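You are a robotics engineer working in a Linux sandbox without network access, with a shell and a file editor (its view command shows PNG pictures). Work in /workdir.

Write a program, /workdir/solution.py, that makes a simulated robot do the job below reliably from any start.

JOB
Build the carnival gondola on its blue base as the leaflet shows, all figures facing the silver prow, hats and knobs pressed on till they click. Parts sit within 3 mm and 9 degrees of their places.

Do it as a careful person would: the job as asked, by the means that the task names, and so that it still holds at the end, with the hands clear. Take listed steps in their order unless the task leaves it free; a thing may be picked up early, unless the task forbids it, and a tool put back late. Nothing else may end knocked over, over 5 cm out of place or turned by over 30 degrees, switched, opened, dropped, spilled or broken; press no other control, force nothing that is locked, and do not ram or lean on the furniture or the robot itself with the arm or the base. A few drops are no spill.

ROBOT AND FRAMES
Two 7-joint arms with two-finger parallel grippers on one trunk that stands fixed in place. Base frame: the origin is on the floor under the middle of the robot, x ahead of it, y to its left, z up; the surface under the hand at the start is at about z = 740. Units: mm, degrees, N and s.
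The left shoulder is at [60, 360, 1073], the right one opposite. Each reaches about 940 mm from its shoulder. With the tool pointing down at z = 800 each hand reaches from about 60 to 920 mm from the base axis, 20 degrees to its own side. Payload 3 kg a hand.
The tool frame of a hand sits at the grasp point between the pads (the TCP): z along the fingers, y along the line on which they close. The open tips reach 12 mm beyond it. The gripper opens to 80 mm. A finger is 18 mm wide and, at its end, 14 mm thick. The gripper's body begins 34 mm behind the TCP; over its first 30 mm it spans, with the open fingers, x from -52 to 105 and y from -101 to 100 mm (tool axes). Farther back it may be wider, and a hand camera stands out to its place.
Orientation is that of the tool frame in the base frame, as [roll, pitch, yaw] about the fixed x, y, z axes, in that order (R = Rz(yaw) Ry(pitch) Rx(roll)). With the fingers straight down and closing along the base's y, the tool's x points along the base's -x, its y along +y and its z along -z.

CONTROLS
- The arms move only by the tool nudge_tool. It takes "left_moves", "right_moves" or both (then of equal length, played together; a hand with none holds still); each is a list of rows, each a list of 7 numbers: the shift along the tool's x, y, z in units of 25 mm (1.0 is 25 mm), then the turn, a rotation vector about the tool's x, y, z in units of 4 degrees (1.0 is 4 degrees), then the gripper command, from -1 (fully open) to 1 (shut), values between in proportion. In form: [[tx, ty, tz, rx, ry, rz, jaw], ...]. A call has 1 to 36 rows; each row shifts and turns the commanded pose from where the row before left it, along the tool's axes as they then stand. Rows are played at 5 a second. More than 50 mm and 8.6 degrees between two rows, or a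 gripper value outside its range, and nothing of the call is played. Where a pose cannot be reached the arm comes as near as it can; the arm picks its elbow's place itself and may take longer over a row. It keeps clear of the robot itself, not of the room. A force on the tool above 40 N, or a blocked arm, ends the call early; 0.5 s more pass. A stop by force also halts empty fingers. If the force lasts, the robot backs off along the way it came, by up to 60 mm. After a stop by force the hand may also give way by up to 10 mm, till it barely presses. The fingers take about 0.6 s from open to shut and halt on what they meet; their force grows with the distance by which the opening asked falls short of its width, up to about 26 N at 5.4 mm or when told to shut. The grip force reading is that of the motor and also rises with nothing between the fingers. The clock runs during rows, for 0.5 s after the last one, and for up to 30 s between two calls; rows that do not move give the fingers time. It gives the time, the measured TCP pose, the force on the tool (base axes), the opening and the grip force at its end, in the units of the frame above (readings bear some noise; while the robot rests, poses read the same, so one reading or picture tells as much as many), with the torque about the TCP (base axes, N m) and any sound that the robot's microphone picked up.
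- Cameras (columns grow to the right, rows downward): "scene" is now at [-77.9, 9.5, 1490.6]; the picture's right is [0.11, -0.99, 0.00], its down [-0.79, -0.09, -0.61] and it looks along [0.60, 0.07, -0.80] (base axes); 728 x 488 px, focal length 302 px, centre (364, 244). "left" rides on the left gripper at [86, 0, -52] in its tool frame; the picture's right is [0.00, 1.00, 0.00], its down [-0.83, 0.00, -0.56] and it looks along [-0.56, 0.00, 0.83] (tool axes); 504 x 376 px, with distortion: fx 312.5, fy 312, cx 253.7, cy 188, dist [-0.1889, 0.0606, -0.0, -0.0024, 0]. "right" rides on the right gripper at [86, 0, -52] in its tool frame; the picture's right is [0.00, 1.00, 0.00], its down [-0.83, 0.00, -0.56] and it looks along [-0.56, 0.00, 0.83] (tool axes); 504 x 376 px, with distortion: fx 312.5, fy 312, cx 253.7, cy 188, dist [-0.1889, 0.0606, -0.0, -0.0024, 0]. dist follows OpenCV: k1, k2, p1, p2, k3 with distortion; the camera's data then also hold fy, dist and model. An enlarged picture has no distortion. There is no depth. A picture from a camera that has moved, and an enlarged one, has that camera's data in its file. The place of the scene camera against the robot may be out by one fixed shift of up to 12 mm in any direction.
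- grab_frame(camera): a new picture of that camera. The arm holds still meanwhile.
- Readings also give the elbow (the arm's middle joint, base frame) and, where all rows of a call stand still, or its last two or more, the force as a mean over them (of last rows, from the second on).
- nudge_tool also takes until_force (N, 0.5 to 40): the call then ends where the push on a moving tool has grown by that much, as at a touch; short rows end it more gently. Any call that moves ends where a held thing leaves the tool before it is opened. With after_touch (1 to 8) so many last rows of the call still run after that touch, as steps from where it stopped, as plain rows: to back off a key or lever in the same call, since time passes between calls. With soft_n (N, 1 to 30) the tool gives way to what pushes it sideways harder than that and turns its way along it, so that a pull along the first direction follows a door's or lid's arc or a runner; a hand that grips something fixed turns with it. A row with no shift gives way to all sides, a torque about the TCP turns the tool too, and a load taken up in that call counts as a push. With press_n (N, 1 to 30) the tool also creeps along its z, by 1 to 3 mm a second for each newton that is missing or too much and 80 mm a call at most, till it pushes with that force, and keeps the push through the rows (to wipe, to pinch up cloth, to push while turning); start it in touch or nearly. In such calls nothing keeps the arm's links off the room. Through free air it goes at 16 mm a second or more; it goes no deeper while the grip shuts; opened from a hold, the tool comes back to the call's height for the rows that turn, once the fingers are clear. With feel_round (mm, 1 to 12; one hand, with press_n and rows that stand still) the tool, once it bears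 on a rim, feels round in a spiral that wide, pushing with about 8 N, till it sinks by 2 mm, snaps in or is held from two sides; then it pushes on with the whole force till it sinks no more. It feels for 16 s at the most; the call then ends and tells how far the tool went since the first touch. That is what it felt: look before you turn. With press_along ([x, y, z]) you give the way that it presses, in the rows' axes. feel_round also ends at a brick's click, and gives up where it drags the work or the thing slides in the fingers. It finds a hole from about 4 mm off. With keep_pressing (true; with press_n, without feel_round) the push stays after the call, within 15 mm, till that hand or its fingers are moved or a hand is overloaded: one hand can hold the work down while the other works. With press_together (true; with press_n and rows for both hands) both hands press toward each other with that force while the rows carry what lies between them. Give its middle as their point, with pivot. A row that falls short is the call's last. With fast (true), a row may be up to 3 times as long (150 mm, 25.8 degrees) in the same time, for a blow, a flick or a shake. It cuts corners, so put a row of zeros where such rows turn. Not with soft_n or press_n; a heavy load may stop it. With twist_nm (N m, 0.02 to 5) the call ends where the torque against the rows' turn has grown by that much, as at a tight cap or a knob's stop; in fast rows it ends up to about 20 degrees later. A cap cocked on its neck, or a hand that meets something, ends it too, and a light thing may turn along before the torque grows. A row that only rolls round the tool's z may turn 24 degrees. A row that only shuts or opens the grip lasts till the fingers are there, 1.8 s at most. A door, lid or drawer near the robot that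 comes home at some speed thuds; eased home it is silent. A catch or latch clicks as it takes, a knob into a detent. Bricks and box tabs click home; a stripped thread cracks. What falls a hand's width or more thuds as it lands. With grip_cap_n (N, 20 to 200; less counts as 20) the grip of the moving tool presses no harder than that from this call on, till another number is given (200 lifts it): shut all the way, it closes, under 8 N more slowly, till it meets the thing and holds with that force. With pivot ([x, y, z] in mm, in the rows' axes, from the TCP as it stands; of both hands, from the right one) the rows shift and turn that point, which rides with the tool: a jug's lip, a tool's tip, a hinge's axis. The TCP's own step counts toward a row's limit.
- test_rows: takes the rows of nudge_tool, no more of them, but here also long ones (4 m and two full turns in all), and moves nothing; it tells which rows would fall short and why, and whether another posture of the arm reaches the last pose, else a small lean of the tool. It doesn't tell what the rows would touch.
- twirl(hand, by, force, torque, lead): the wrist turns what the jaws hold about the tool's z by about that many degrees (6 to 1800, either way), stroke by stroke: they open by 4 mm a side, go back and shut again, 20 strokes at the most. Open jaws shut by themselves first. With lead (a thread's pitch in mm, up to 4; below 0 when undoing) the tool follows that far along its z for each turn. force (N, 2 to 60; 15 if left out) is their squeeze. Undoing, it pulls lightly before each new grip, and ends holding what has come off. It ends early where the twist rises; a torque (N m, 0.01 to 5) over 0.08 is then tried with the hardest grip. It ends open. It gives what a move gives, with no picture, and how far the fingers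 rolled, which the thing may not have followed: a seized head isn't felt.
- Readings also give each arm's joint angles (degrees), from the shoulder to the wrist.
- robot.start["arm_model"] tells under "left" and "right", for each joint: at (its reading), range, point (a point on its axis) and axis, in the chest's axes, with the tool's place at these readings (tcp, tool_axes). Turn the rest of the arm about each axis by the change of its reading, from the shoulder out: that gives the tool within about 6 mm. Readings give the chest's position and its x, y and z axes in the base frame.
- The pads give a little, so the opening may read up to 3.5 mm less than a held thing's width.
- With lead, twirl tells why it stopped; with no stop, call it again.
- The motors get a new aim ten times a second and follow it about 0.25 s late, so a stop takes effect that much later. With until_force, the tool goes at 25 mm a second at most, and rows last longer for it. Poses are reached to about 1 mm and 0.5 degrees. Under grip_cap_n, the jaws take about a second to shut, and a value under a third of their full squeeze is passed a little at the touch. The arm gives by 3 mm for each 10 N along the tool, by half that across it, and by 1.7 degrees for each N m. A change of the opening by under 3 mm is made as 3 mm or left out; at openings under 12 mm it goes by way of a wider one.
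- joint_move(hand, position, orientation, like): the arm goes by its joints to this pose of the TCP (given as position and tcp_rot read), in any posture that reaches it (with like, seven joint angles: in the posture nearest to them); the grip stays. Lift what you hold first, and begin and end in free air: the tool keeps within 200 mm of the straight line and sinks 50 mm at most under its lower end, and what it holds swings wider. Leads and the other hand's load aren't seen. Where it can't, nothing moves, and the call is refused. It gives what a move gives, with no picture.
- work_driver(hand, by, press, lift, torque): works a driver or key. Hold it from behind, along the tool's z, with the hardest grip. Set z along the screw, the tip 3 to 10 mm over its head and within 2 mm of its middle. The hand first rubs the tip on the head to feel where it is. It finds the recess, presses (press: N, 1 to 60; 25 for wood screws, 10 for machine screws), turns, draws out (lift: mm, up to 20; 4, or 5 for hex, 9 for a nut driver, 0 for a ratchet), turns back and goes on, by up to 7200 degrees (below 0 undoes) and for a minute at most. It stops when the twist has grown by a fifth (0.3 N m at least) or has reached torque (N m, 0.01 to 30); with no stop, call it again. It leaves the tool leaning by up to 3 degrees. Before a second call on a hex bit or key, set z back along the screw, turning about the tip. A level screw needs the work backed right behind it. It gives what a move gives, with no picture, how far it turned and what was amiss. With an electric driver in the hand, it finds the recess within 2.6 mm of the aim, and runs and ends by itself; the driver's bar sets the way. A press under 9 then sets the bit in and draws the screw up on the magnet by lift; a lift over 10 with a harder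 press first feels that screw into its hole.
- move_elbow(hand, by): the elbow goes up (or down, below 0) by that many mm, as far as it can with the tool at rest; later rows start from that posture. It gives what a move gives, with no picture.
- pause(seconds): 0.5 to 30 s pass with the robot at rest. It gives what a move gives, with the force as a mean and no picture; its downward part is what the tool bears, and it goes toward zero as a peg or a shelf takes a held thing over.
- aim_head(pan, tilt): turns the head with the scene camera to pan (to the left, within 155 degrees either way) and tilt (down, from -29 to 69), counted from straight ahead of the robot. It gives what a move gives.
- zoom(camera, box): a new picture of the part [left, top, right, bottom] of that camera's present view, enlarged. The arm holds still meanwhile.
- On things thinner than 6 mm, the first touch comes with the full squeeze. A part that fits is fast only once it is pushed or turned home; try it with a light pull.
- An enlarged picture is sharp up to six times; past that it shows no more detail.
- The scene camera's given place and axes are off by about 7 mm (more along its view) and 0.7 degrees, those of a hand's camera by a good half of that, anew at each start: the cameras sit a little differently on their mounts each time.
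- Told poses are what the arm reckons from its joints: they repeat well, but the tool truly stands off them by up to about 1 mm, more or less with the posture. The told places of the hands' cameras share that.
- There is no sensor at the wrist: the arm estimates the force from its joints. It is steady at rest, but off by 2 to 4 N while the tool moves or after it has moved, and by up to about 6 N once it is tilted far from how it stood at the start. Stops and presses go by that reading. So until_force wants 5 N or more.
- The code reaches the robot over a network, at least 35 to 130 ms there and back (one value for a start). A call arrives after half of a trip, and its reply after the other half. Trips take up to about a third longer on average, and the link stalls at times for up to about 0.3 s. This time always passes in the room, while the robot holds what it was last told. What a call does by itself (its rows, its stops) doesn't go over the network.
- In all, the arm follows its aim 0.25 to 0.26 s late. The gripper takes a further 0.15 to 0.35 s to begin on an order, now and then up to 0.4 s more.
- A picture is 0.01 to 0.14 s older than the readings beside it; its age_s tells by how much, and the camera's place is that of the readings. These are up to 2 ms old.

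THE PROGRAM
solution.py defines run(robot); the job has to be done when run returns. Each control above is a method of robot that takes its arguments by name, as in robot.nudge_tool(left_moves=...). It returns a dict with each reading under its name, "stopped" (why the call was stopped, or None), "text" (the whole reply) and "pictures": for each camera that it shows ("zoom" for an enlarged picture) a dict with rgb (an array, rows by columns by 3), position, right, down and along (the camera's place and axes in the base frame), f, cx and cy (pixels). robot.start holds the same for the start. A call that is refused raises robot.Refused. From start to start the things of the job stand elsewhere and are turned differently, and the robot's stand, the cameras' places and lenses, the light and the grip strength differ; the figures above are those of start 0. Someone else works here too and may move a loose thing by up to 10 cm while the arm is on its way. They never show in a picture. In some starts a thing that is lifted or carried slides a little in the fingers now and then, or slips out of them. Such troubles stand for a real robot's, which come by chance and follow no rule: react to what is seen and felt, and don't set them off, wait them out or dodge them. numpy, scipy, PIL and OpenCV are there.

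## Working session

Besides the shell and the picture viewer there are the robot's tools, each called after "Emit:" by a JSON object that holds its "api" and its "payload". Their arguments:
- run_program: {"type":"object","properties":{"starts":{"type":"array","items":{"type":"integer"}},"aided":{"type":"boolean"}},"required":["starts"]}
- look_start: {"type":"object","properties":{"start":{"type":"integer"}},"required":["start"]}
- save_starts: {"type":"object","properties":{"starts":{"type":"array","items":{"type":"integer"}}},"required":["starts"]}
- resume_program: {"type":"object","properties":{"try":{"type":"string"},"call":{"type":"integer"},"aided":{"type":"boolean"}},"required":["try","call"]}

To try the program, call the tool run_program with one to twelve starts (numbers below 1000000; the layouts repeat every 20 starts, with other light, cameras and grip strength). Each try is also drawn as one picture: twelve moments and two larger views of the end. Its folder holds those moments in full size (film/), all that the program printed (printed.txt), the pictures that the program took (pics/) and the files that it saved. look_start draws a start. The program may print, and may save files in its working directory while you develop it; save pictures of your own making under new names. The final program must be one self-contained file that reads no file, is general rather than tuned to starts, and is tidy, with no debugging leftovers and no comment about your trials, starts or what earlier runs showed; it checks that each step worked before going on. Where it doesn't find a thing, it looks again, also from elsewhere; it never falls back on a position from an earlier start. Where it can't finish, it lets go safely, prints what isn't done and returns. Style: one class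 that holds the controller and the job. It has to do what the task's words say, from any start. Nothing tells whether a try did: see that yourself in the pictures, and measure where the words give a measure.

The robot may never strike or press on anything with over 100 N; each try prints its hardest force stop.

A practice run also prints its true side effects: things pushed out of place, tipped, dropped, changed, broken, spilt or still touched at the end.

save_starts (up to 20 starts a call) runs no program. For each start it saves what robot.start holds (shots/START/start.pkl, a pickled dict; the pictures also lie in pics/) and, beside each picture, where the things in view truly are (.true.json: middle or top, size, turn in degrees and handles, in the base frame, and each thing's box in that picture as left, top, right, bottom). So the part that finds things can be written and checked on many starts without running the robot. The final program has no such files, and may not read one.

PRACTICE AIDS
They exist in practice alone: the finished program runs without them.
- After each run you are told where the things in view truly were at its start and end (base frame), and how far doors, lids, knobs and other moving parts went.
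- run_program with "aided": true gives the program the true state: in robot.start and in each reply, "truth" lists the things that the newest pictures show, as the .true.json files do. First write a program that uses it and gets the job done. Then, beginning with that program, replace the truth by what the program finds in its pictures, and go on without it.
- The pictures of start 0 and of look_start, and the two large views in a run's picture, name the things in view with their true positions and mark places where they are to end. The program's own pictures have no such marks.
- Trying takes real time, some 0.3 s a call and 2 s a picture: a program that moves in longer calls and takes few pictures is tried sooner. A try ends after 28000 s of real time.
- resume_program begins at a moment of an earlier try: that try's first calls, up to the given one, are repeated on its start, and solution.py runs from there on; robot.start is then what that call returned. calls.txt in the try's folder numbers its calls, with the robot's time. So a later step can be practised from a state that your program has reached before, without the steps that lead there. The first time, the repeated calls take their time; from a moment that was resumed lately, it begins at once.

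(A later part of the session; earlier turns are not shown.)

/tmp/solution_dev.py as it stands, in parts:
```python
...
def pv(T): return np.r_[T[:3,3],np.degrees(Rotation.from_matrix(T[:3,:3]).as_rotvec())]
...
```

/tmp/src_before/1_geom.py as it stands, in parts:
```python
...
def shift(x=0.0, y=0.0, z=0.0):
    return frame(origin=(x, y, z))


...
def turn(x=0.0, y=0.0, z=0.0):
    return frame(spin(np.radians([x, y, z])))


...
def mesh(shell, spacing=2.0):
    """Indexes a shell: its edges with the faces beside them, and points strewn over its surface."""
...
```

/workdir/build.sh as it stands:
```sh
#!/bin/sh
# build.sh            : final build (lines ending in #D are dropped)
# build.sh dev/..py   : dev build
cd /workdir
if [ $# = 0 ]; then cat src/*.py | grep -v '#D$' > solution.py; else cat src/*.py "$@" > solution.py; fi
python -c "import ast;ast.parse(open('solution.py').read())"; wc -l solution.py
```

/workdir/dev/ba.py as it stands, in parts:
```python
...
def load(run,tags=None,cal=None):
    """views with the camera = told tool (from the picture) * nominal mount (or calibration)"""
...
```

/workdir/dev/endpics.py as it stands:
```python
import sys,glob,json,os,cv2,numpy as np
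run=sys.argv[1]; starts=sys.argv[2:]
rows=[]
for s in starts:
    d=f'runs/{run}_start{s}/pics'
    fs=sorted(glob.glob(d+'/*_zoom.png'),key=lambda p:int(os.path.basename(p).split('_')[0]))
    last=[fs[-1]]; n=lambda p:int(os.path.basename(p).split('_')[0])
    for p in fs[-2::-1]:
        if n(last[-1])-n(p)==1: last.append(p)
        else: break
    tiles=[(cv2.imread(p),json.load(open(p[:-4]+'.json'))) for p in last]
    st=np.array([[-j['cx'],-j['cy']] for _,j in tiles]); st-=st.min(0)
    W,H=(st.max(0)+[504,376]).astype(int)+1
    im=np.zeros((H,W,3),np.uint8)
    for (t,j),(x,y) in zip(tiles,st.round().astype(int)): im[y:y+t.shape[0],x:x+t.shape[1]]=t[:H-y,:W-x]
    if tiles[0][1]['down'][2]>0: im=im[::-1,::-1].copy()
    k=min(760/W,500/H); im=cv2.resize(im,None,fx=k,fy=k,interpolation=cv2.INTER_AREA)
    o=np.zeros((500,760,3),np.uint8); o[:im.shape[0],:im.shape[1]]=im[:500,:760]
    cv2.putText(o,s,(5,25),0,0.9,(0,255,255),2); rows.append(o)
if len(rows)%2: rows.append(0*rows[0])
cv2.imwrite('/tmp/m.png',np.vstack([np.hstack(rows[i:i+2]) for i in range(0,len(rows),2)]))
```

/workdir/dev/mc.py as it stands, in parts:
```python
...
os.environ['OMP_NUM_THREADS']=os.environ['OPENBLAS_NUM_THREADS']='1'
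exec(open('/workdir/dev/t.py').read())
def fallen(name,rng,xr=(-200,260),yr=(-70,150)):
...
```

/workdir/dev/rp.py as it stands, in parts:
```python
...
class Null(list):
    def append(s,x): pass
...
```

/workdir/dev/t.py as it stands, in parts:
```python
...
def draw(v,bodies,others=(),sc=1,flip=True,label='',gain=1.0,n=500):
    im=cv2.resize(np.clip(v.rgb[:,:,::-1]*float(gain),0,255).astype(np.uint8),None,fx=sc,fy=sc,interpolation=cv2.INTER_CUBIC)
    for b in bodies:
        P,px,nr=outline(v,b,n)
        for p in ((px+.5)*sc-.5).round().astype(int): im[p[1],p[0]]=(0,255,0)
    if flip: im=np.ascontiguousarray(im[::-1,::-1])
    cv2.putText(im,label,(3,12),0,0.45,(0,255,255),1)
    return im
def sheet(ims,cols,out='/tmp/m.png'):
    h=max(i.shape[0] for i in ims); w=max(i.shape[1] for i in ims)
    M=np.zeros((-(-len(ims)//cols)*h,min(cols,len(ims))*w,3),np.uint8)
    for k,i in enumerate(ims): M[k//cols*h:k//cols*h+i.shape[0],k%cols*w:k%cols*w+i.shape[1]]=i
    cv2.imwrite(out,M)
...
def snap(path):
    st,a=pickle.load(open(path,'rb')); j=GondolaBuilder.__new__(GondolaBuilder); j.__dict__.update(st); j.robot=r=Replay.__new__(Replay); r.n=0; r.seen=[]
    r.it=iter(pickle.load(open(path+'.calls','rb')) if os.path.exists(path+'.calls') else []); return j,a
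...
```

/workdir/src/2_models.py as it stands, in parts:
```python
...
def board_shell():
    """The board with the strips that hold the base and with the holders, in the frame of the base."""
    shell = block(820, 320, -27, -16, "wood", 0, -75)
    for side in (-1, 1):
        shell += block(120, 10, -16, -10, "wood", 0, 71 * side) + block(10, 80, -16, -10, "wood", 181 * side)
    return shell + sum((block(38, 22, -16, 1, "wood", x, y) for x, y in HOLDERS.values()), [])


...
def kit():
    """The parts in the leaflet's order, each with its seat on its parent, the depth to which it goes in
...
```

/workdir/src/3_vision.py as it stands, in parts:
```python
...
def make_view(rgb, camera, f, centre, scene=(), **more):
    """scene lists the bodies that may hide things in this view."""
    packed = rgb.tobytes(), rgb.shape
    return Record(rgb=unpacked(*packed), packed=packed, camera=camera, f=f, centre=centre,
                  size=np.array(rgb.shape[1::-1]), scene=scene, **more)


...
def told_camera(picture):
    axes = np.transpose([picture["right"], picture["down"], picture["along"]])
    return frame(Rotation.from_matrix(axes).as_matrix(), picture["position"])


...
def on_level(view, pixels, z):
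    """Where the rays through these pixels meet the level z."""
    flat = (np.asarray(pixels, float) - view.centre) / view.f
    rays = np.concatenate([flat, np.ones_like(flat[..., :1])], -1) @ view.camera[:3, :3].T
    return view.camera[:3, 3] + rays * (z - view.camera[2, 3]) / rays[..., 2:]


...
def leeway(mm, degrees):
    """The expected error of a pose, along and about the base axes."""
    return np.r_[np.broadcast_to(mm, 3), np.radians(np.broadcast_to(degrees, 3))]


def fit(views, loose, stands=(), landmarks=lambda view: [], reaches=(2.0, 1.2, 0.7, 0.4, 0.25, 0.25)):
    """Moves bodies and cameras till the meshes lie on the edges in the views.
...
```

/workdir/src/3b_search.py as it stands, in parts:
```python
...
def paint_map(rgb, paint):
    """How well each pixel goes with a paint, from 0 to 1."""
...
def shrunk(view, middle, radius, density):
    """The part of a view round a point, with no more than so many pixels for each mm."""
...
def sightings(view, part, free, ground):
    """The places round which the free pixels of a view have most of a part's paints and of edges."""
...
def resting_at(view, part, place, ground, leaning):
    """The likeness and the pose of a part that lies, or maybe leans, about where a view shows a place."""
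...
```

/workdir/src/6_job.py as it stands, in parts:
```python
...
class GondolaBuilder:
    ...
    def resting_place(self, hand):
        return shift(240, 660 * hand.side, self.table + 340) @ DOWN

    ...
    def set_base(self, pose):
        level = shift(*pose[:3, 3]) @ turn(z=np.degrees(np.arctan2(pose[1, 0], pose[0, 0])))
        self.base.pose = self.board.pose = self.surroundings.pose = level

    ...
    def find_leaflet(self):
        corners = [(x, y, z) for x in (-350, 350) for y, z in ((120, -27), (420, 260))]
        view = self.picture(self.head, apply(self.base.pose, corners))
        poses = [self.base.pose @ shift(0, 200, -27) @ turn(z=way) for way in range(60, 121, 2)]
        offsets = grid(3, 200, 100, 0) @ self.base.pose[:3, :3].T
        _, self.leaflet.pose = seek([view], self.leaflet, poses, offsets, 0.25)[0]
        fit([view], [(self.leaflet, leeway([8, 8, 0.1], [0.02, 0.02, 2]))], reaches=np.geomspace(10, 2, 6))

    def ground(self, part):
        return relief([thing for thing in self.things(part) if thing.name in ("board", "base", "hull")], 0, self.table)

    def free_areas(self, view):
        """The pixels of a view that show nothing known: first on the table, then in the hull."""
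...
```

View /tmp/m.png

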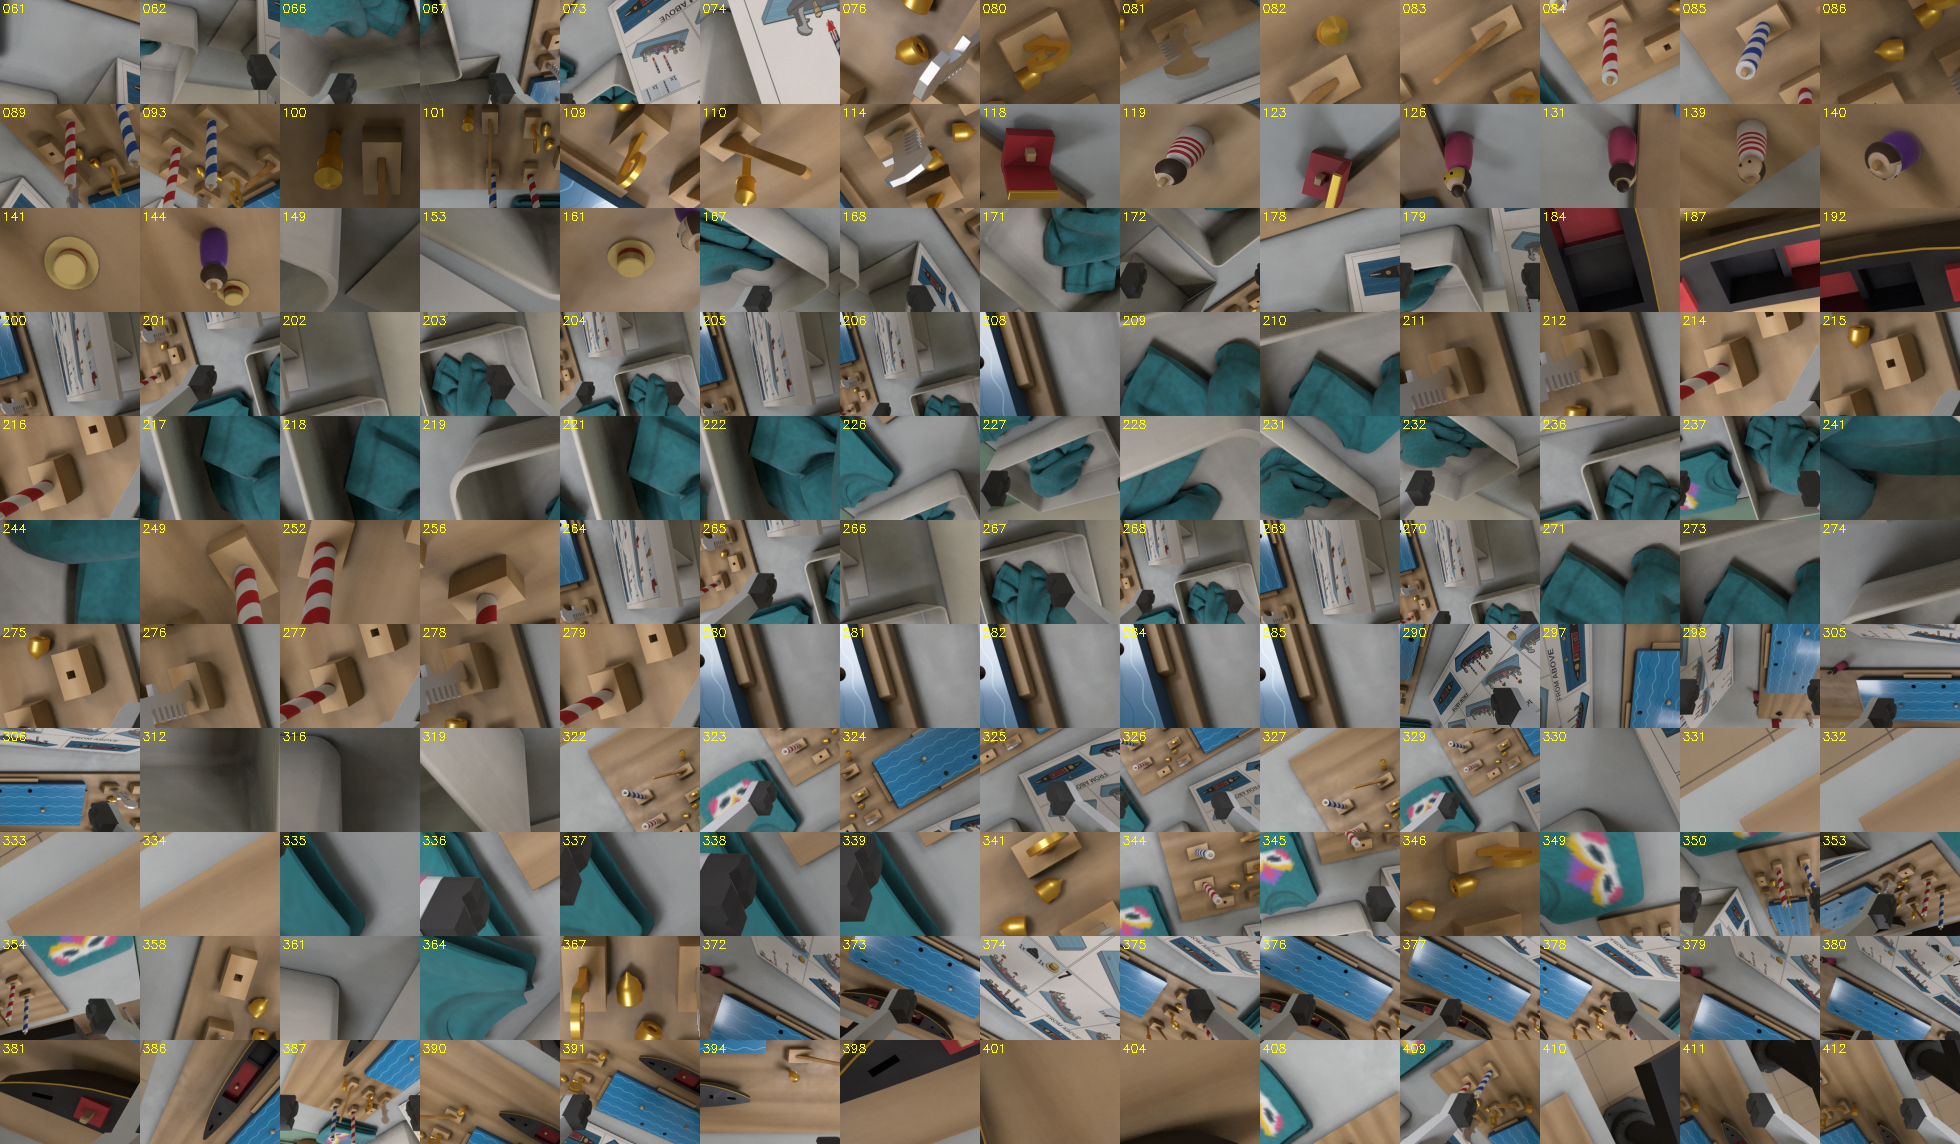

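```bash
cd /workdir && ls runs/029_start201/pics | head -90 | grep png | tr '\n' ' '; echo; sed -n 36,64p runs/029_start201/calls.txt | tr '\n' ';'; cat runs/029_start201/pics/046_zoom.json; cat dev/t.py
```

```text
000_left.png 000_right.png 000_scene.png 001_zoom.png 008_zoom.png 012_zoom.png 015_zoom.png 016_zoom.png 020_zoom.png 021_zoom.png 022_zoom.png 032_zoom.png 035_zoom.png 039_zoom.png 040_zoom.png 043_zoom.png 044_zoom.png 045_zoom.png 050_zoom.png 051_zoom.png 052_zoom.png 053_zoom.png 054_zoom.png 055_zoom.png 056_zoom.png 061_zoom.png 062_zoom.png 066_zoom.png 067_zoom.png 073_zoom.png 074_zoom.png 076_zoom.png 080_zoom.png 081_zoom.png 082_zoom.png 083_zoom.png 084_zoom.png 085_zoom.png 086_zoom.png 089_zoom.png 093_zoom.png 1004_zoom.png 1005_zoom.png 1006_zoom.png 1007_zoom.png 
36 41.6 s pause;37 41.7 s zoom;38 41.8 s zoom;39 42.0 s zoom;40 44.5 s joint_move;41 46.7 s joint_move;42 47.9 s pause;43 47.9 s zoom;44 48.2 s zoom;45 48.3 s zoom;46 48.4 s zoom;47 48.5 s zoom;48 48.5 s zoom;49 48.6 s zoom;50 77.3 s joint_move;51 79.3 s joint_move;52 80.5 s pause;53 80.6 s zoom;54 80.7 s zoom;55 83.4 s joint_move;56 84.6 s pause;57 84.7 s zoom;58 84.7 s zoom;59 115.9 s nudge_tool;60 120.0 s joint_move;61 120.8 s nudge_tool;62 121.9 s pause;63 122.0 s zoom;64 122.1 s zoom;import os,sys,pickle,glob,time,json
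import numpy as np, cv2
np.set_printoptions(precision=2,suppress=True,linewidth=200)
for _f in sorted(glob.glob('/workdir/src/*.py')): exec(compile(open(_f).read(),_f,'exec'))
def told(p):
    return frame(Rotation.from_matrix(np.array([p['right'],p['down'],p['along']]).T).as_matrix(),p['position'])
def toolpose(st,h): return frame(Rotation.from_euler('xyz',st[h+'_tcp_rot'],degrees=True).as_matrix(),st[h+'_position'])
def pv(T): return np.r_[T[:3,3],np.degrees(Rotation.from_matrix(T[:3,:3]).as_rotvec())]
def draw(v,bodies,others=(),sc=1,flip=True,label='',gain=1.0,n=500):
    im=cv2.resize(np.clip(v.rgb[:,:,::-1]*float(gain),0,255).astype(np.uint8),None,fx=sc,fy=sc,interpolation=cv2.INTER_CUBIC)
    for b in bodies:
        P,px,nr=outline(v,b,n)
        for p in ((px+.5)*sc-.5).round().astype(int): im[p[1],p[0]]=(0,255,0)
    if flip: im=np.ascontiguousarray(im[::-1,::-1])
    cv2.putText(im,label,(3,12),0,0.45,(0,255,255),1)
    return im
def sheet(ims,cols,out='/tmp/m.png'):
    h=max(i.shape[0] for i in ims); w=max(i.shape[1] for i in ims)
    M=np.zeros((-(-len(ims)//cols)*h,min(cols,len(ims))*w,3),np.uint8)
    for k,i in enumerate(ims): M[k//cols*h:k//cols*h+i.shape[0],k%cols*w:k%cols*w+i.shape[1]]=i
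    cv2.imwrite(out,M)
def rect(v,T,xr,yr,s,grid=10,gain=1.3):
    """picture laid on the xy plane of T, y up"""
    X,Y=np.meshgrid(np.arange(xr[0],xr[1],1/s),np.arange(yr[1],yr[0],-1/s))
    px=project(v,apply(T,np.dstack([X,Y,0*X]))).astype(np.float32)
    im=np.clip(cv2.remap(v.rgb.astype(np.float32),px,None,cv2.INTER_CUBIC)[:,:,::-1]*gain,0,255).astype(np.uint8).copy()
    if grid:
        for x in range(int(np.ceil(xr[0]/grid))*grid,int(xr[1]),grid):
            cv2.putText(im,str(x),(int((x-xr[0])*s)-6,10),0,.33,(0,255,255),1)
            for y in range(int(np.ceil(yr[0]/grid))*grid,int(yr[1]),grid): cv2.drawMarker(im,(round((x-xr[0])*s),round((yr[1]-y)*s)),(0,255,0),0,3)
        for y in range(int(np.ceil(yr[0]/grid))*grid,int(yr[1]),grid): cv2.putText(im,str(y),(0,int((yr[1]-y)*s)+3),0,.33,(0,255,255),1)
    return im

def calls(run):
    f=open('/workdir/runs/%s/rec.pkl'%run,'rb')
    while True:
        try: name,kw,o=pickle.load(f)
        except Exception: return
        if isinstance(o,dict): o['pictures']={k:dict(p,rgb=cv2.imdecode(p['rgb'],1)) for k,p in o['pictures'].items()}
        yield name,kw,o
class End(BaseException): pass
class Replay:
    class Refused(Exception): pass
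    def __init__(s,run): s.it=calls(run); s.start=next(s.it)[2]; s.n=0; s.seen=[]
    def __getattr__(s,name):
        def call(**kw):
            s.n+=1
            try: n,k,o=next(s.it)
            except StopIteration: raise End('log over at %d %s'%(s.n,name))
            if n!=name: raise End('diverged at %d: %s, log has %s'%(s.n,name,n))
            s.seen.append((n,k,o))
            if isinstance(o,str): raise s.Refused(o)
            s.last=o; return o
        return call
def RUN(k): return '010_start0' if k==0 else '011_start%d'%k if k<11 else '012_start%d'%k
def data(k): return pickle.load(open('/workdir/runs/%s/data.pkl'%RUN(k),'rb'))
TN={'gondola hull':'hull','red seat':'seat','pink lady figure':'lady','purple gentleman figure':'gentleman','striped gondolier figure':'gondolier','silver prow comb':'comb','gold stern curl':'curl','wooden oar':'oar','little lantern':'lantern','red striped pole':'red pole','blue striped pole':'blue pole','straw hat':'straw hat','black hat':'black hat','gold knob':'first knob'}
def mkview(d,scene=()): return make_view(d['rgb'],d['camera'],d['f'],d['centre'],scene,tools=d['tools'])
def ready(k,V=None):
    """builder after get_ready, replayed from the collection run"""
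    r=Replay(RUN(k)); j=GondolaBuilder(r); j.travel=lambda *a,**kw:None; it=r.it
    def skip():
        for c in it:
            if c[0]=='joint_move' or (c[0]=='nudge_tool' and np.abs(np.array(list(c[1].values())[0])[:,:6]).max()>1e-6): j.note(c[2]); continue
            yield c
    r.it=skip(); pic=j.picture
    if V is not None: j.picture=lambda *a:(V.append(pic(*a)),V[-1])[1]
    j.get_ready(); return j
def SHOW(*a): pass
def snap(path):
    st,a=pickle.load(open(path,'rb')); j=GondolaBuilder.__new__(GondolaBuilder); j.__dict__.update(st); j.robot=r=Replay.__new__(Replay); r.n=0; r.seen=[]
    r.it=iter(pickle.load(open(path+'.calls','rb')) if os.path.exists(path+'.calls') else []); return j,a
def thumb(v,bodies=(),w=460,h=345,**kw): return draw(v,bodies,sc=min(w/v.size[0],h/v.size[1]),**kw)
def put(j,h,T):
    h.aim=T; j.reading=dict(j.reading); j.reading[h.name+'_joint angles']=np.degrees(postures(h.arm,[T])[0][0]); j.reading[h.name+'_position']=T[:3,3]; j.reading[h.name+'_tcp_rot']=Rotation.from_matrix(T[:3,:3]).as_euler('xyz',degrees=True)
def staged(name,dx=0,dy=0):
    """builder (layout 19, shifted) with all parts before `name` seated"""
    j,_=snap('/workdir/dev/snap119.pkl'); j.board.mesh=mesh(board_shell(),20); j.board.patch_pose=None; S=shift(dx,dy,0)
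    j.set_base(S@j.base.pose); j.leaflet.pose=S@j.leaflet.pose
    for p in j.parts: p.pose=S@p.pose
    for h in j.hands: put(j,h,j.resting_place(h)); h.tried=[]
    for p in j.parts:
        if p.name==name: return j,p
        p.pose=p.parent.pose@p.seat; p.done=Truecat: runs/029_start201/pics/046_zoom.json: No such file or directory
```

```bash
cd /workdir && cat runs/029_start201/pics/051_zoom.json; echo; cat runs/029_start201/pics/000_scene.json; cat > dev/headview.py <<'EOF'
exec(open('/workdir/dev/t.py').read())
def tile(p):
    j=json.load(open(p[:-4]+'.json')); j['rgb']=cv2.imread(p)[:,:,::-1].copy(); return j
def join(tiles,scene=()):
    size=np.array(tiles[0]['rgb'].shape[1::-1]); f=tiles[0]['f']
    starts=np.array([[-t['cx']*f/t['f'],-t['cy']*f/t['f']] for t in tiles])
    whole=np.max([s+size*f/t['f'] for s,t in zip(starts,tiles)],0)-starts.min(0)
    rgb=np.zeros((*whole.round().astype(int)[::-1],3),np.uint8)
    for s,t in zip(starts-starts.min(0),tiles):
        k=f/t['f']; cv2.warpAffine(t['rgb'],np.c_[k*np.eye(2),s+(k-1)/2],rgb.shape[1::-1],rgb,borderMode=cv2.BORDER_TRANSPARENT)
    return make_view(rgb,told_camera(tiles[0]),f,-starts.min(0)-0.5,scene)
def head_tiles(run):
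    d='/workdir/runs/%s/pics/'%run; n=lambda p:int(os.path.basename(p).split('_')[0])
    s=json.load(open(d+'000_scene.json')); out=[]
    for p in sorted(glob.glob(d+'*_zoom.png'),key=n)[:45]:
        j=json.load(open(p[:-4]+'.json'))
        if np.linalg.norm(np.subtract(j['position'],s['position']))<1: out.append(tile(p))
    return out
EOF
python - <<'EOF'
exec(open('/workdir/dev/headview.py').read())
T=head_tiles('029_start201'); print([(round(t['f']),t['rgb'].shape) for t in T])
v=join(T[2:]); cv2.imwrite('/tmp/m.png',v.rgb[:,:,::-1]); print(v.size)
EOF
```

```text
{"position": [-75.8, -9.9, 1493.2], "right": [-0.1115, -0.9938, 0.0], "down": [-0.7718, 0.0866, -0.6299], "along": [0.626, -0.0702, -0.7767], "f": 1385.1, "cx": 1013.2, "cy": 465.6, "age_s": 0.026}
{"position": [-75.8, -9.9, 1493.2], "right": [-0.1111, -0.9938, 0.0], "down": [-0.7719, 0.0863, -0.6299], "along": [0.626, -0.07, -0.7767], "f": 309.4, "cx": 364.0, "cy": 244.0, "age_s": 0.036}[(629, (488, 728, 3)), (1027, (488, 728, 3)), (1385, (488, 728, 3)), (1385, (488, 728, 3)), (1385, (488, 728, 3)), (1385, (488, 728, 3)), (1385, (488, 728, 3)), (1385, (488, 728, 3))]
[2031  927]
```

View /tmp/m.png

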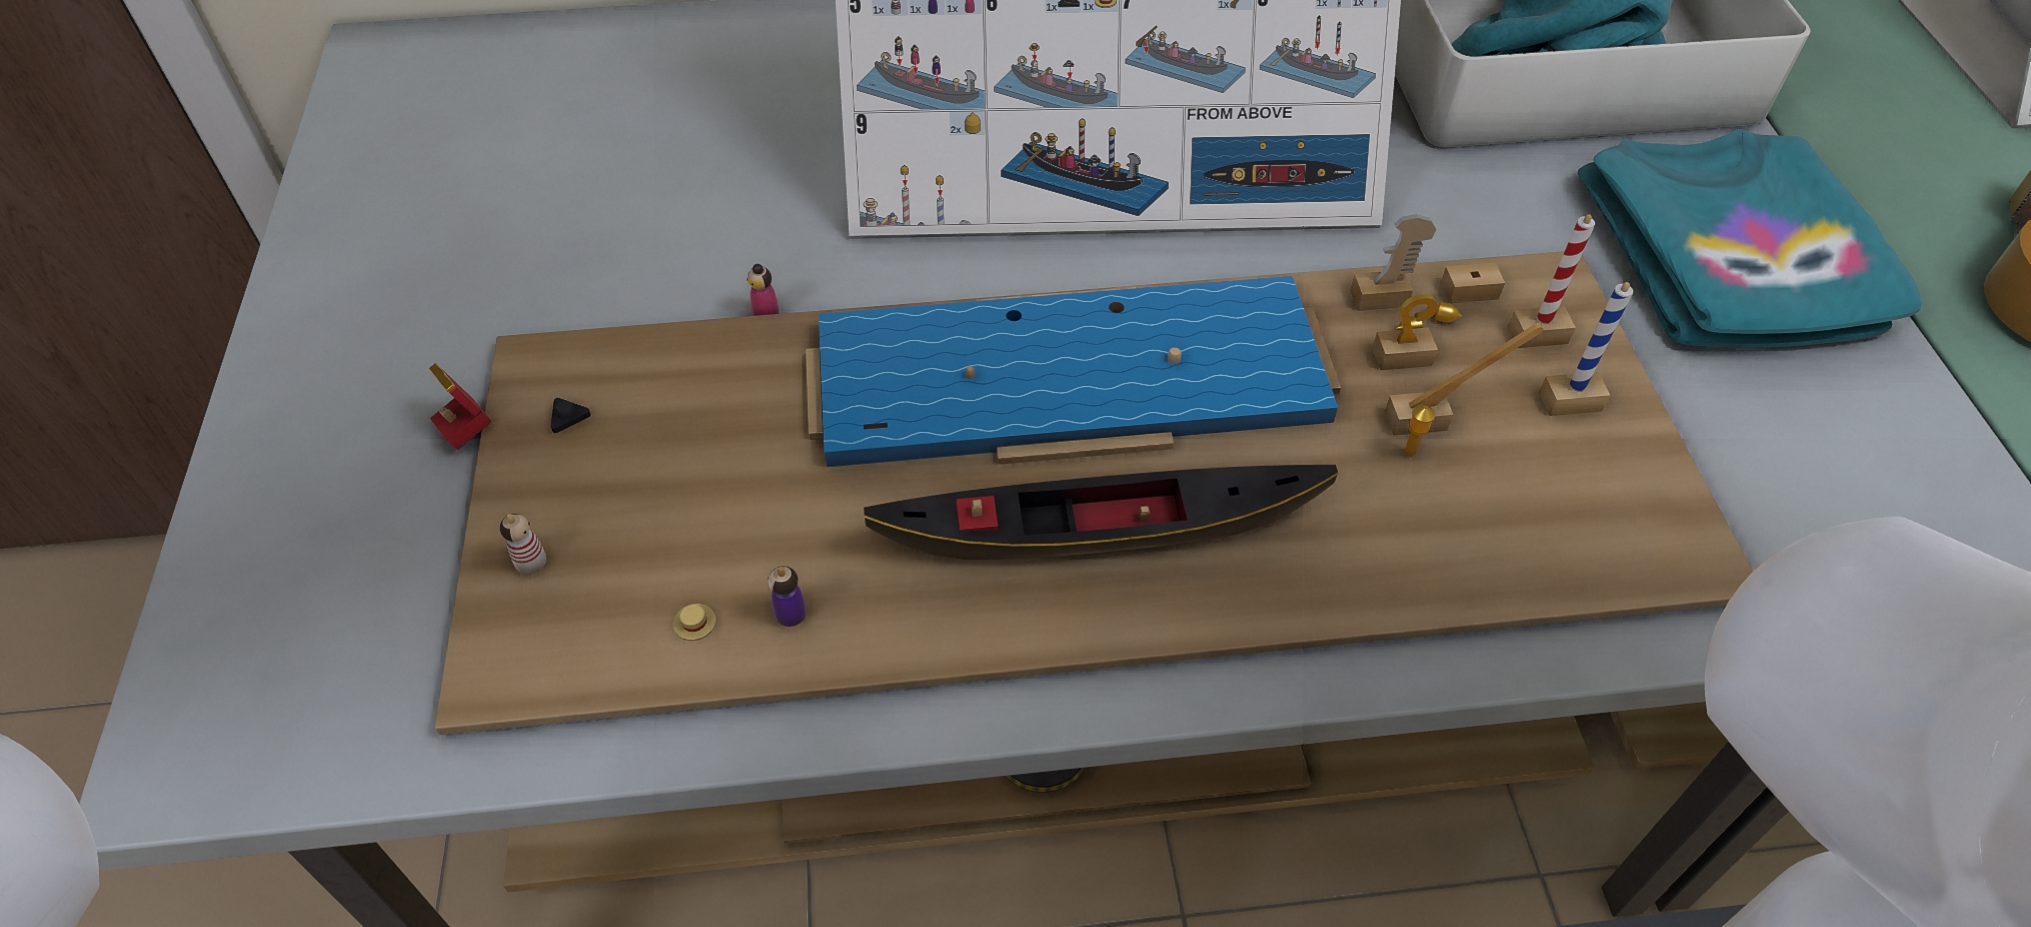

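```bash
cd /workdir && cat >> dev/headview.py <<'EOF'
def head_job(run,bx,by):
    j,_=snap('/workdir/dev/snap119.pkl'); j.board.mesh=mesh(board_shell(),20); j.board.patch_pose=None
    j.parts=kit(); named={t.name:t for t in [j.base,*j.parts]}
    for p in j.parts: p.parent=named[p.parent]
    for h in j.hands: h.side=np.sign(h.arm.points[0,1]); put(j,h,j.resting_place(h)); h.tried=[]
    j.set_base(shift(bx,by,766.7)@turn(z=-90)); j.leaflet.pose=None
    T=head_tiles(run); scene=[j.base,j.board,j.leaflet,*j.parts]
    ov=join(T[:1],scene); fit([ov],[],[([ov],leeway(12,1))],lambda v:[j.base,j.board],np.geomspace(14,2,10))
    vs=[join(T[1:2],scene),join(T[2:],scene)]
    for v in vs: v.camera=ov.camera; v.eye=j.head
    j.picture=lambda *a:vs[0]; j.find_leaflet()
    return j,vs[1]
EOF
OMP_NUM_THREADS=1 python - <<'EOF'
exec(open('/workdir/dev/headview.py').read())
j,v=head_job('029_start201',583,-120)
print(pv(j.leaflet.pose))
small=shrunk(v,on_level(v,v.size/2,j.table),600,1.4)
for name in ('hull','black hat'):
    part=[p for p in j.parts if p.name==name][0]
    for free in j.free_areas(small):
        for place in sightings(small,part,free,j.ground(part)):
            s,pose=resting_at(small,part,place,j.ground(part),False)
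            print(name,place,round(s,2),pv(pose))
    if name=='hull': part.pose=shift(446,-120,750.7)@turn(z=-90)
fr=j.free_areas(small)[0]
g=lambda a:cv2.cvtColor(np.uint8(a*255),cv2.COLOR_GRAY2BGR)
sheet([draw(small,[j.base,j.board,j.leaflet],flip=False,n=5000),g(fr),g(paint_map(small.rgb,'black')),g(paint_map(small.rgb,'red'))],1)
print(small.size)
EOF
```

```text
[ 751.96 -178.1   739.71   -0.      0.     -5.22]
hull [462.64 -93.67 760.94] 0.99 [ 460.2  -121.14  748.41   -2.1    -1.29  -91.55]
hull [ 470.79 -247.39  761.09] 0.43 [ 448.88 -178.39  784.14 -108.26   95.67  -22.35]
hull [ 638.   -518.08  761.12] 0.19 [ 652.5  -570.5   767.09 -135.35    3.91    2.1 ]
hull [449.03  54.15 760.89] 0.24 [449.86   0.95 765.56 -60.69  59.96 -81.22]
hull [577.95 271.67 761.36] 0.07 [598.58 268.46 767.41 -19.05 -76.25 108.82]
black hat [ 840.62 -447.81  749.5 ] 0.44 [ 845.74 -452.97  746.99  -32.87  144.04   80.39]
black hat [583.73 232.01 761.34] 0.87 [ 592.83  231.47  758.17 -127.53  126.44    1.52]
black hat [430.39  82.42 761.69] 0.26 [437.85  87.56 758.9  115.59  16.24 -26.41]
black hat [ 877.28 -451.62  749.25] 0.67 [ 897.72 -458.37  747.66  -39.12  139.79   78.57]
black hat [ 638.   -553.82  749.58] 0.55 [ 657.39 -565.36  747.57  -31.37  148.     70.98]
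black hat [430.56 -80.75 786.31] 0.55 [453.73 -83.89 767.27 117.37 -76.27 -61.74]
black hat [ 435.47 -216.48  792.77] 0.56 [ 435.12 -224.81  791.07  121.73  -47.96  -58.35]
black hat [ 431.59 -186.54  788.3 ] 0.58 [ 442.87 -170.71  782.14   74.45  -21.03   26.71]
black hat [ 430.27 -117.11  785.41] 0.55 [ 445.7  -105.03  768.57  112.57  -81.37  -56.71]
black hat [435.66 -17.72 793.61] 0.6 [ 451.07  -27.68  788.37  -29.59 -113.24 -108.6 ]
[1955  892]
```

View /tmp/m.png

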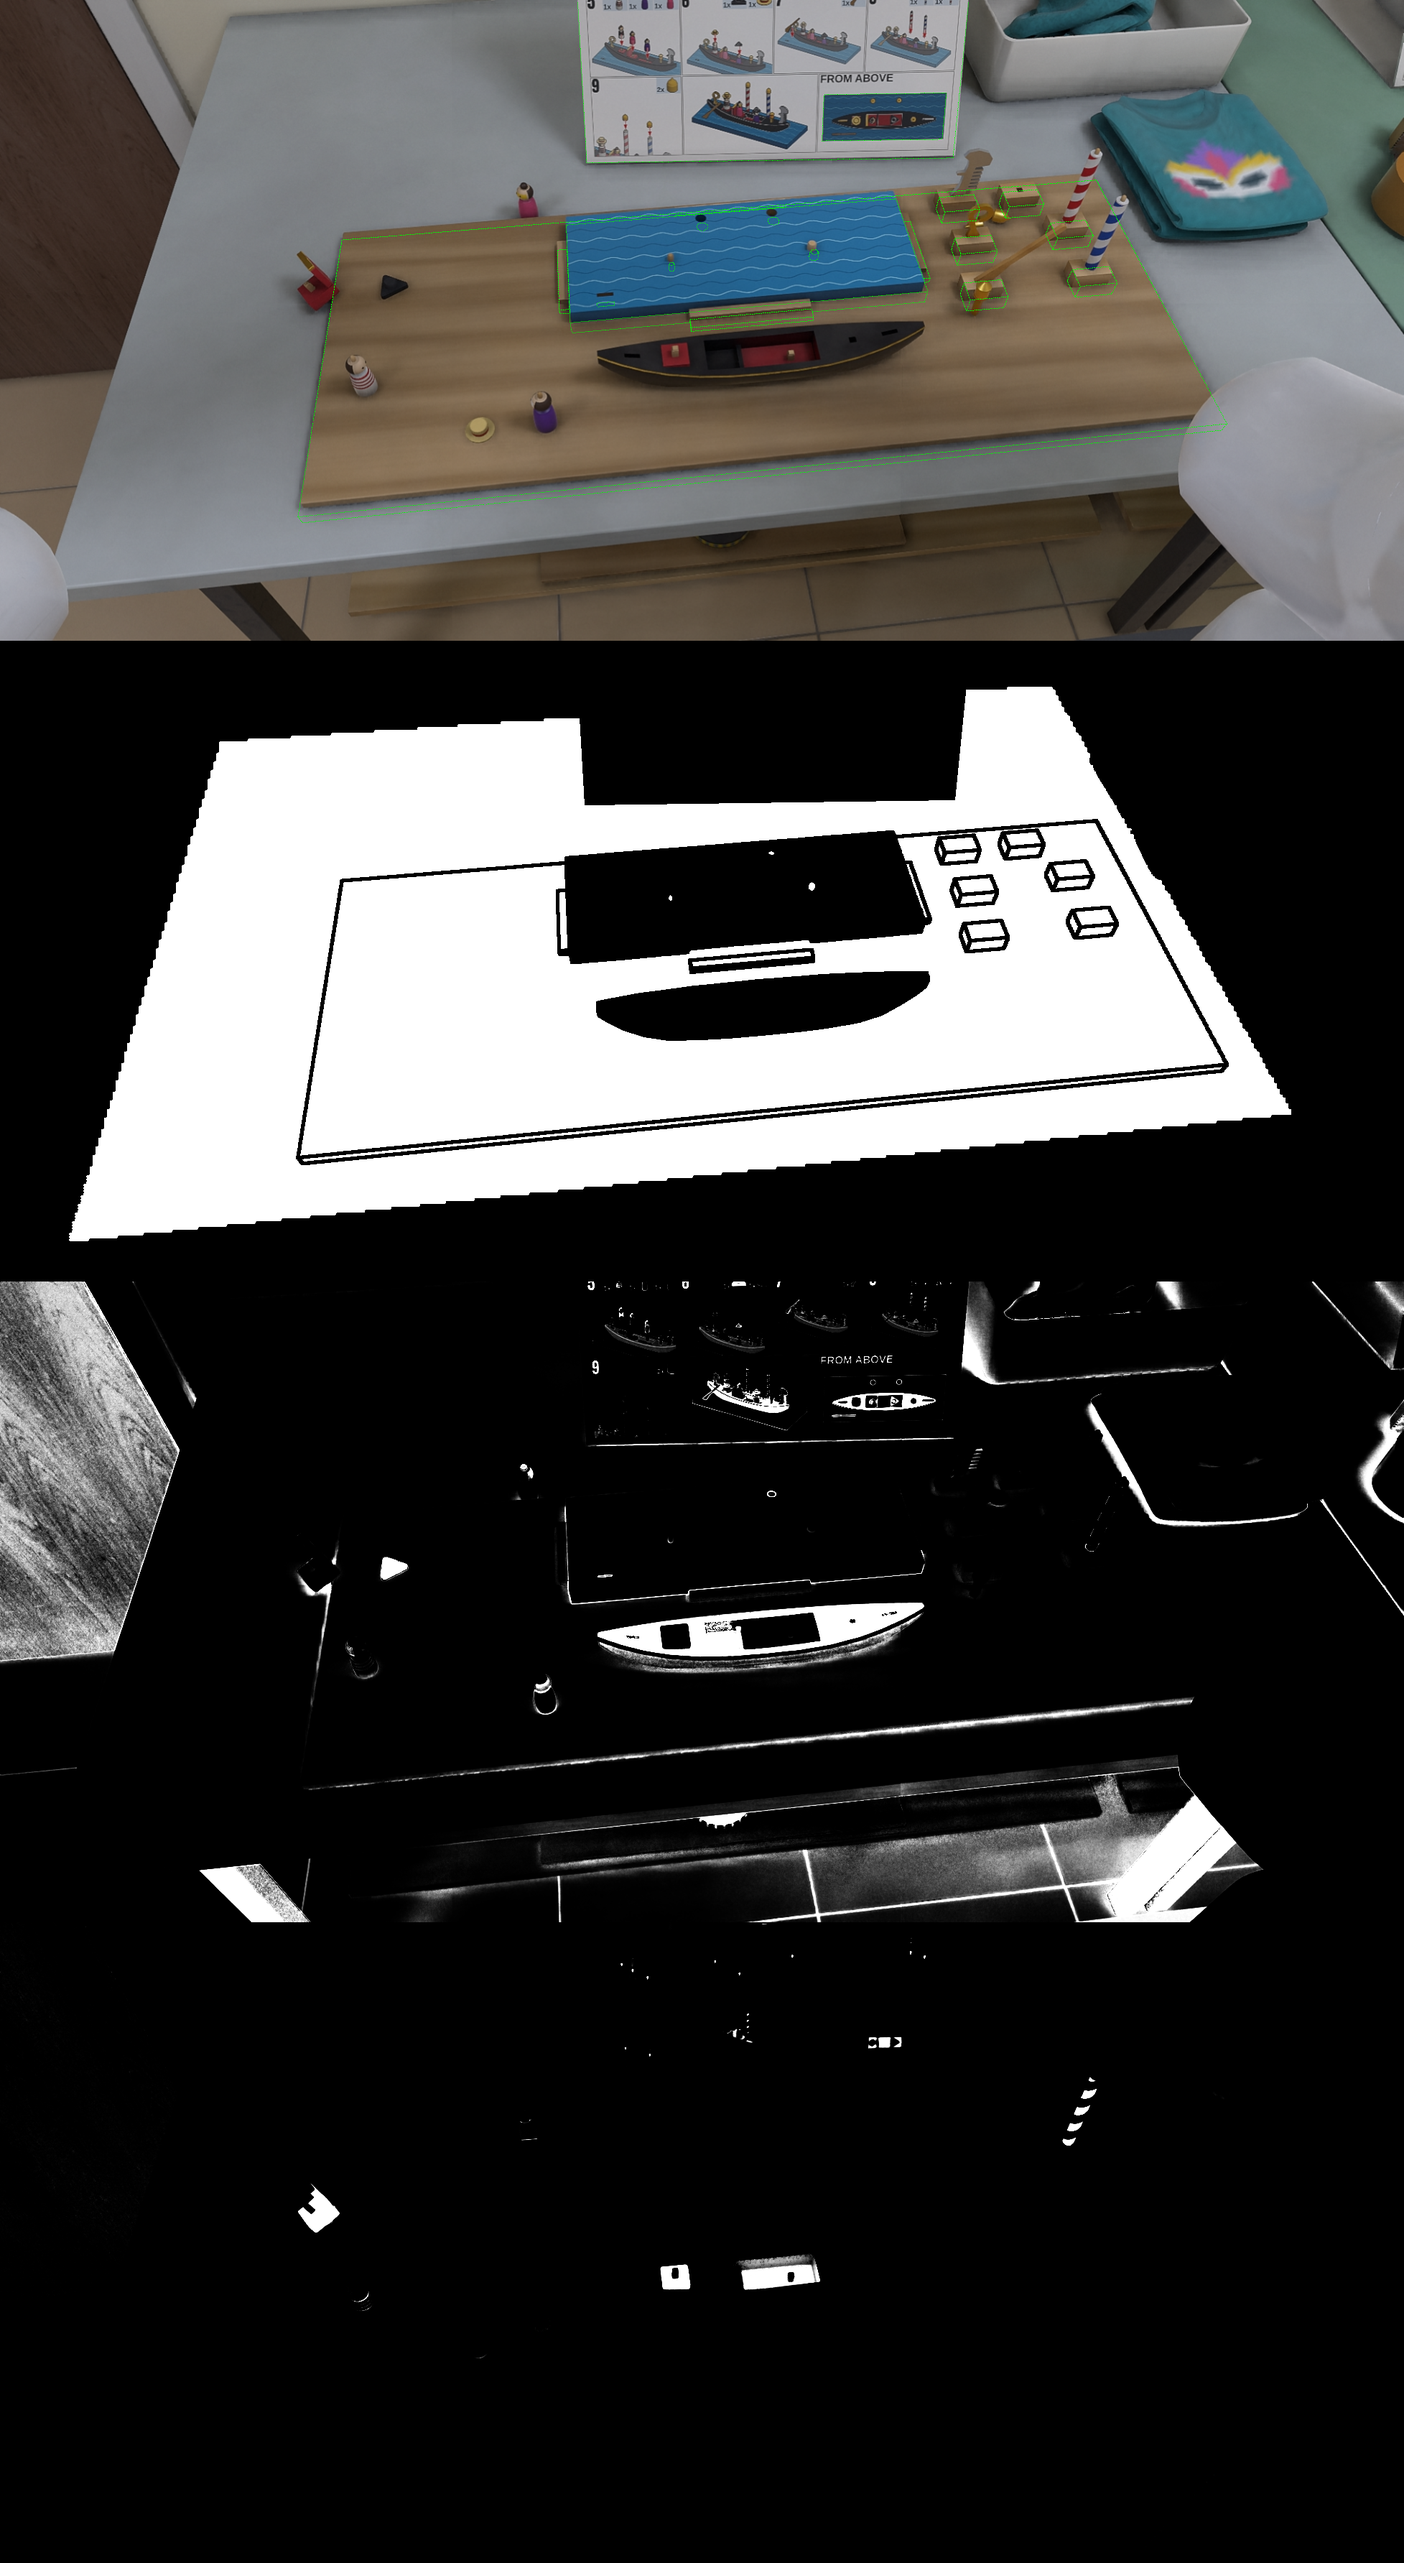

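```bash
cd /workdir && cat dev/cases.py dev/rec.py dev/main.py
```

```text
CAP=900
BIASED={141:(1.3,1),142:(1.6,2),143:(2.2,2)}
_S=['hull','curl','comb','seat','lantern']
CASES={141:(_S,{}),142:(_S,{}),143:(_S,{}),145:(_S,{'comb':('hull',12,-14,12,0)}),146:(_S+['gondolier'],{'gondolier':('hull',6,3,3,8)}),
 119:(['hull','curl','comb','seat','lantern','gondolier','lady','gentleman','straw hat','black hat'],{})}
import pickle,time,os,sys,traceback
np.set_printoptions(precision=2,suppress=True,linewidth=220)
def pv(T): return np.r_[T[:3,3],np.degrees(Rotation.from_matrix(T[:3,:3]).as_rotvec())]
class Rec:
    """records all calls; pictures are kept as PNG bytes"""
    def __init__(s,robot):
        s._r=robot; s.start=robot.start; s.Refused=robot.Refused; s._f=open('rec.pkl','wb'); s.n=0; s._put('start',{},robot.start)
    def _put(s,name,kw,o):
        if isinstance(o,dict):
            o=dict(o); o['pictures']={k:dict(p,rgb=cv2.imencode('.png',np.asarray(p['rgb'],np.uint8),[cv2.IMWRITE_PNG_COMPRESSION,1])[1]) for k,p in (o.get('pictures') or {}).items()}
        pickle.dump((name,kw,o),s._f); s._f.flush()
    def __getattr__(s,name):
        def call(**kw):
            s.n+=1
            try: o=getattr(s._r,name)(**kw)
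            except s.Refused as e: s._put(name,kw,str(e)); print('   REFUSED',s.n,name,e); raise
            s._put(name,kw,o); s.last=o
            extra=[l for l in o['text'].split('\n') if l and not l.startswith(('left_','right_','chest','head','t:','stops so far')) and 'joints allow' not in l] if name!='zoom' else []
            if extra: print('   #',s.n,name,extra)
            return o
        return call
_N=[0]; os.makedirs('show',exist_ok=True)
def SHOW(views,bodies,label=''):
    ims=[]
    for v in views:
        sc=min(376/v.size[1],700/v.size[0]); im=cv2.resize(np.clip(v.rgb[:,:,::-1]*1.3,0,255).astype(np.uint8),None,fx=sc,fy=sc,interpolation=cv2.INTER_AREA)
        for b,c in zip(bodies,[(0,255,0),(255,255,0),(255,0,255),(255,0,255)]+[(0,255,0)]*20):
            for p in ((outline(v,b,400)[1]+.5)*sc-.5).round().astype(int): im[min(p[1],im.shape[0]-1),min(p[0],im.shape[1]-1)]=c
        ims.append(np.pad(im[::-1,::-1],[(0,377-im.shape[0]),(0,2),(0,0)]))
    im=np.ascontiguousarray(np.hstack(ims)); _N[0]+=1
    cv2.putText(im,'%d %s %s'%(_N[0],bodies[0].name,label),(3,370),0,.6,(0,255,255),1); cv2.imwrite('show/%03d_%s.png'%(_N[0],bodies[0].name.replace(' ','')),im)
_START=int(os.getcwd().split('start')[-1]) if 'start' in os.getcwd() else -1
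_R=np.random.default_rng(abs(_START))
def BIAS(k):
    if k>=BIASED.get(_START,(0,0))[1] or _START not in BIASED: return np.eye(4)
    a=_R.uniform(0,6.3); d=BIASED[_START][0]*np.array([np.cos(a),np.sin(a)]); print('   bias',d); return shift(*d)
def sabotage(j,todo):
    """dev: lets a part fall after it is picked. todo: name -> (height, tilt, roll) at a free place, or ('seat', height, dx, dy), or a list of such"""
    pick=j.pick; todo={k:v if isinstance(v,list) else [v] for k,v in todo.items()}
    def g(part,plan):
        if todo.get(part.name) and todo[part.name][0][0]=='hull':
            s=todo[part.name].pop(0); hull=j.parts[0]; old=[(p,p.pose) for p in j.parts]; hull.measured=False
            j.locate([hull]); P=j.plan_direct(hull); pick(hull,P); P.goal=j.base.pose@hull.seat@shift(s[1],s[2],s[4])@turn(z=s[3]); j.set_down(hull,P)
            for p,x in old: p.pose=x
            print('Trouble: SABOTAGE hull')
        pick(part,plan); hand=plan.hand
        if not todo.get(part.name): return
        s=todo[part.name].pop(0)
        if s[0]=='belief':
            C=j.base.pose@shift(s[1],s[2])@turn(z=s[3])@inv(j.base.pose); j.set_base(C@j.base.pose); plan.goal=C@plan.goal
            for p in j.parts:
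                if p is not part and p.pose is not None and apply(p.pose,p.mesh.corners)[:,2].min()>j.table+5: p.pose=C@p.pose
            print('Trouble: SABOTAGE belief'); return
        if s[0]=='seat': tool=shift(s[2],s[3],part.depth+s[1])@j.goals(part)[0]@inv(hand.hold) if 0 else shift(s[2],s[3],part.depth+s[1])@plan.goal@inv(hand.hold)
        elif s[0]=='here': tool=shift(s[2],s[3],s[1])@hand.aim
        else:
            T=np.array([shift(*p+s[0]*UP)@turn(z=w)@DOWN@turn(y=s[1])@turn(x=s[2]) for p in j.free_places(part)[:1] for w in range(10,360,40)])
            tool=T[postures(hand.arm,T)[1].argmin()]
        j.travel(hand,tool); hand.load=None; j.set_jaw(hand,60); j.forget(part); raise RuntimeError('SABOTAGE '+part.name)
    j.pick=g
_recognise=recognise
def recognise(views,part,reach,ground):
    a=[Record(**{**{k:x for k,x in vars(v).items() if k not in('packed','eye','grippers')},'scene':[body_at(b,b.pose) for b in v.scene if b.pose is not None]}) for v in views],part.name,part.pose,reach,ground
    r=_recognise(views,part,reach,ground)
    if r[0]<CLEARLY or r[1][2,2]<.97:
        os.makedirs('recog',exist_ok=True); pickle.dump((*a,r),open('recog/%03d_%s.pkl'%(len(os.listdir('recog')),part.name.replace(' ','')),'wb'))
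    return r
def run(robot):
    sys.stdout=open('log.txt','w',buffering=1); cv2.setNumThreads(1)
    j=GondolaBuilder(Rec(robot)); only,todo=CASES.get(_START,(None,{}))
    sabotage(j,todo)
    if only:
        add=j.add; j.add=lambda p:add(p) if p.name in only else None
    note=j.note
    def capped(r):
        if time.process_time()>CAP: raise KeyboardInterrupt('CPU CAP')
        note(r)
    j.note=capped
    try: j.build()
    except (Exception,KeyboardInterrupt): traceback.print_exc(file=sys.stdout)
    print('END not done:',[p.name for p in j.parts if not p.done and (not only or p.name in only)],'t',j.reading['t'],'cpu %.0f'%time.process_time())
    sys.stdout=sys.__stdout__; print(' '*3000)
```

```bash
cd /workdir && printf 'CAP=2500\nBIASED={}\nCASES={}\n' > dev/cases.py && ./build.sh dev/rec.py dev/cases.py dev/main.py
```

```text
2315 solution.py
```

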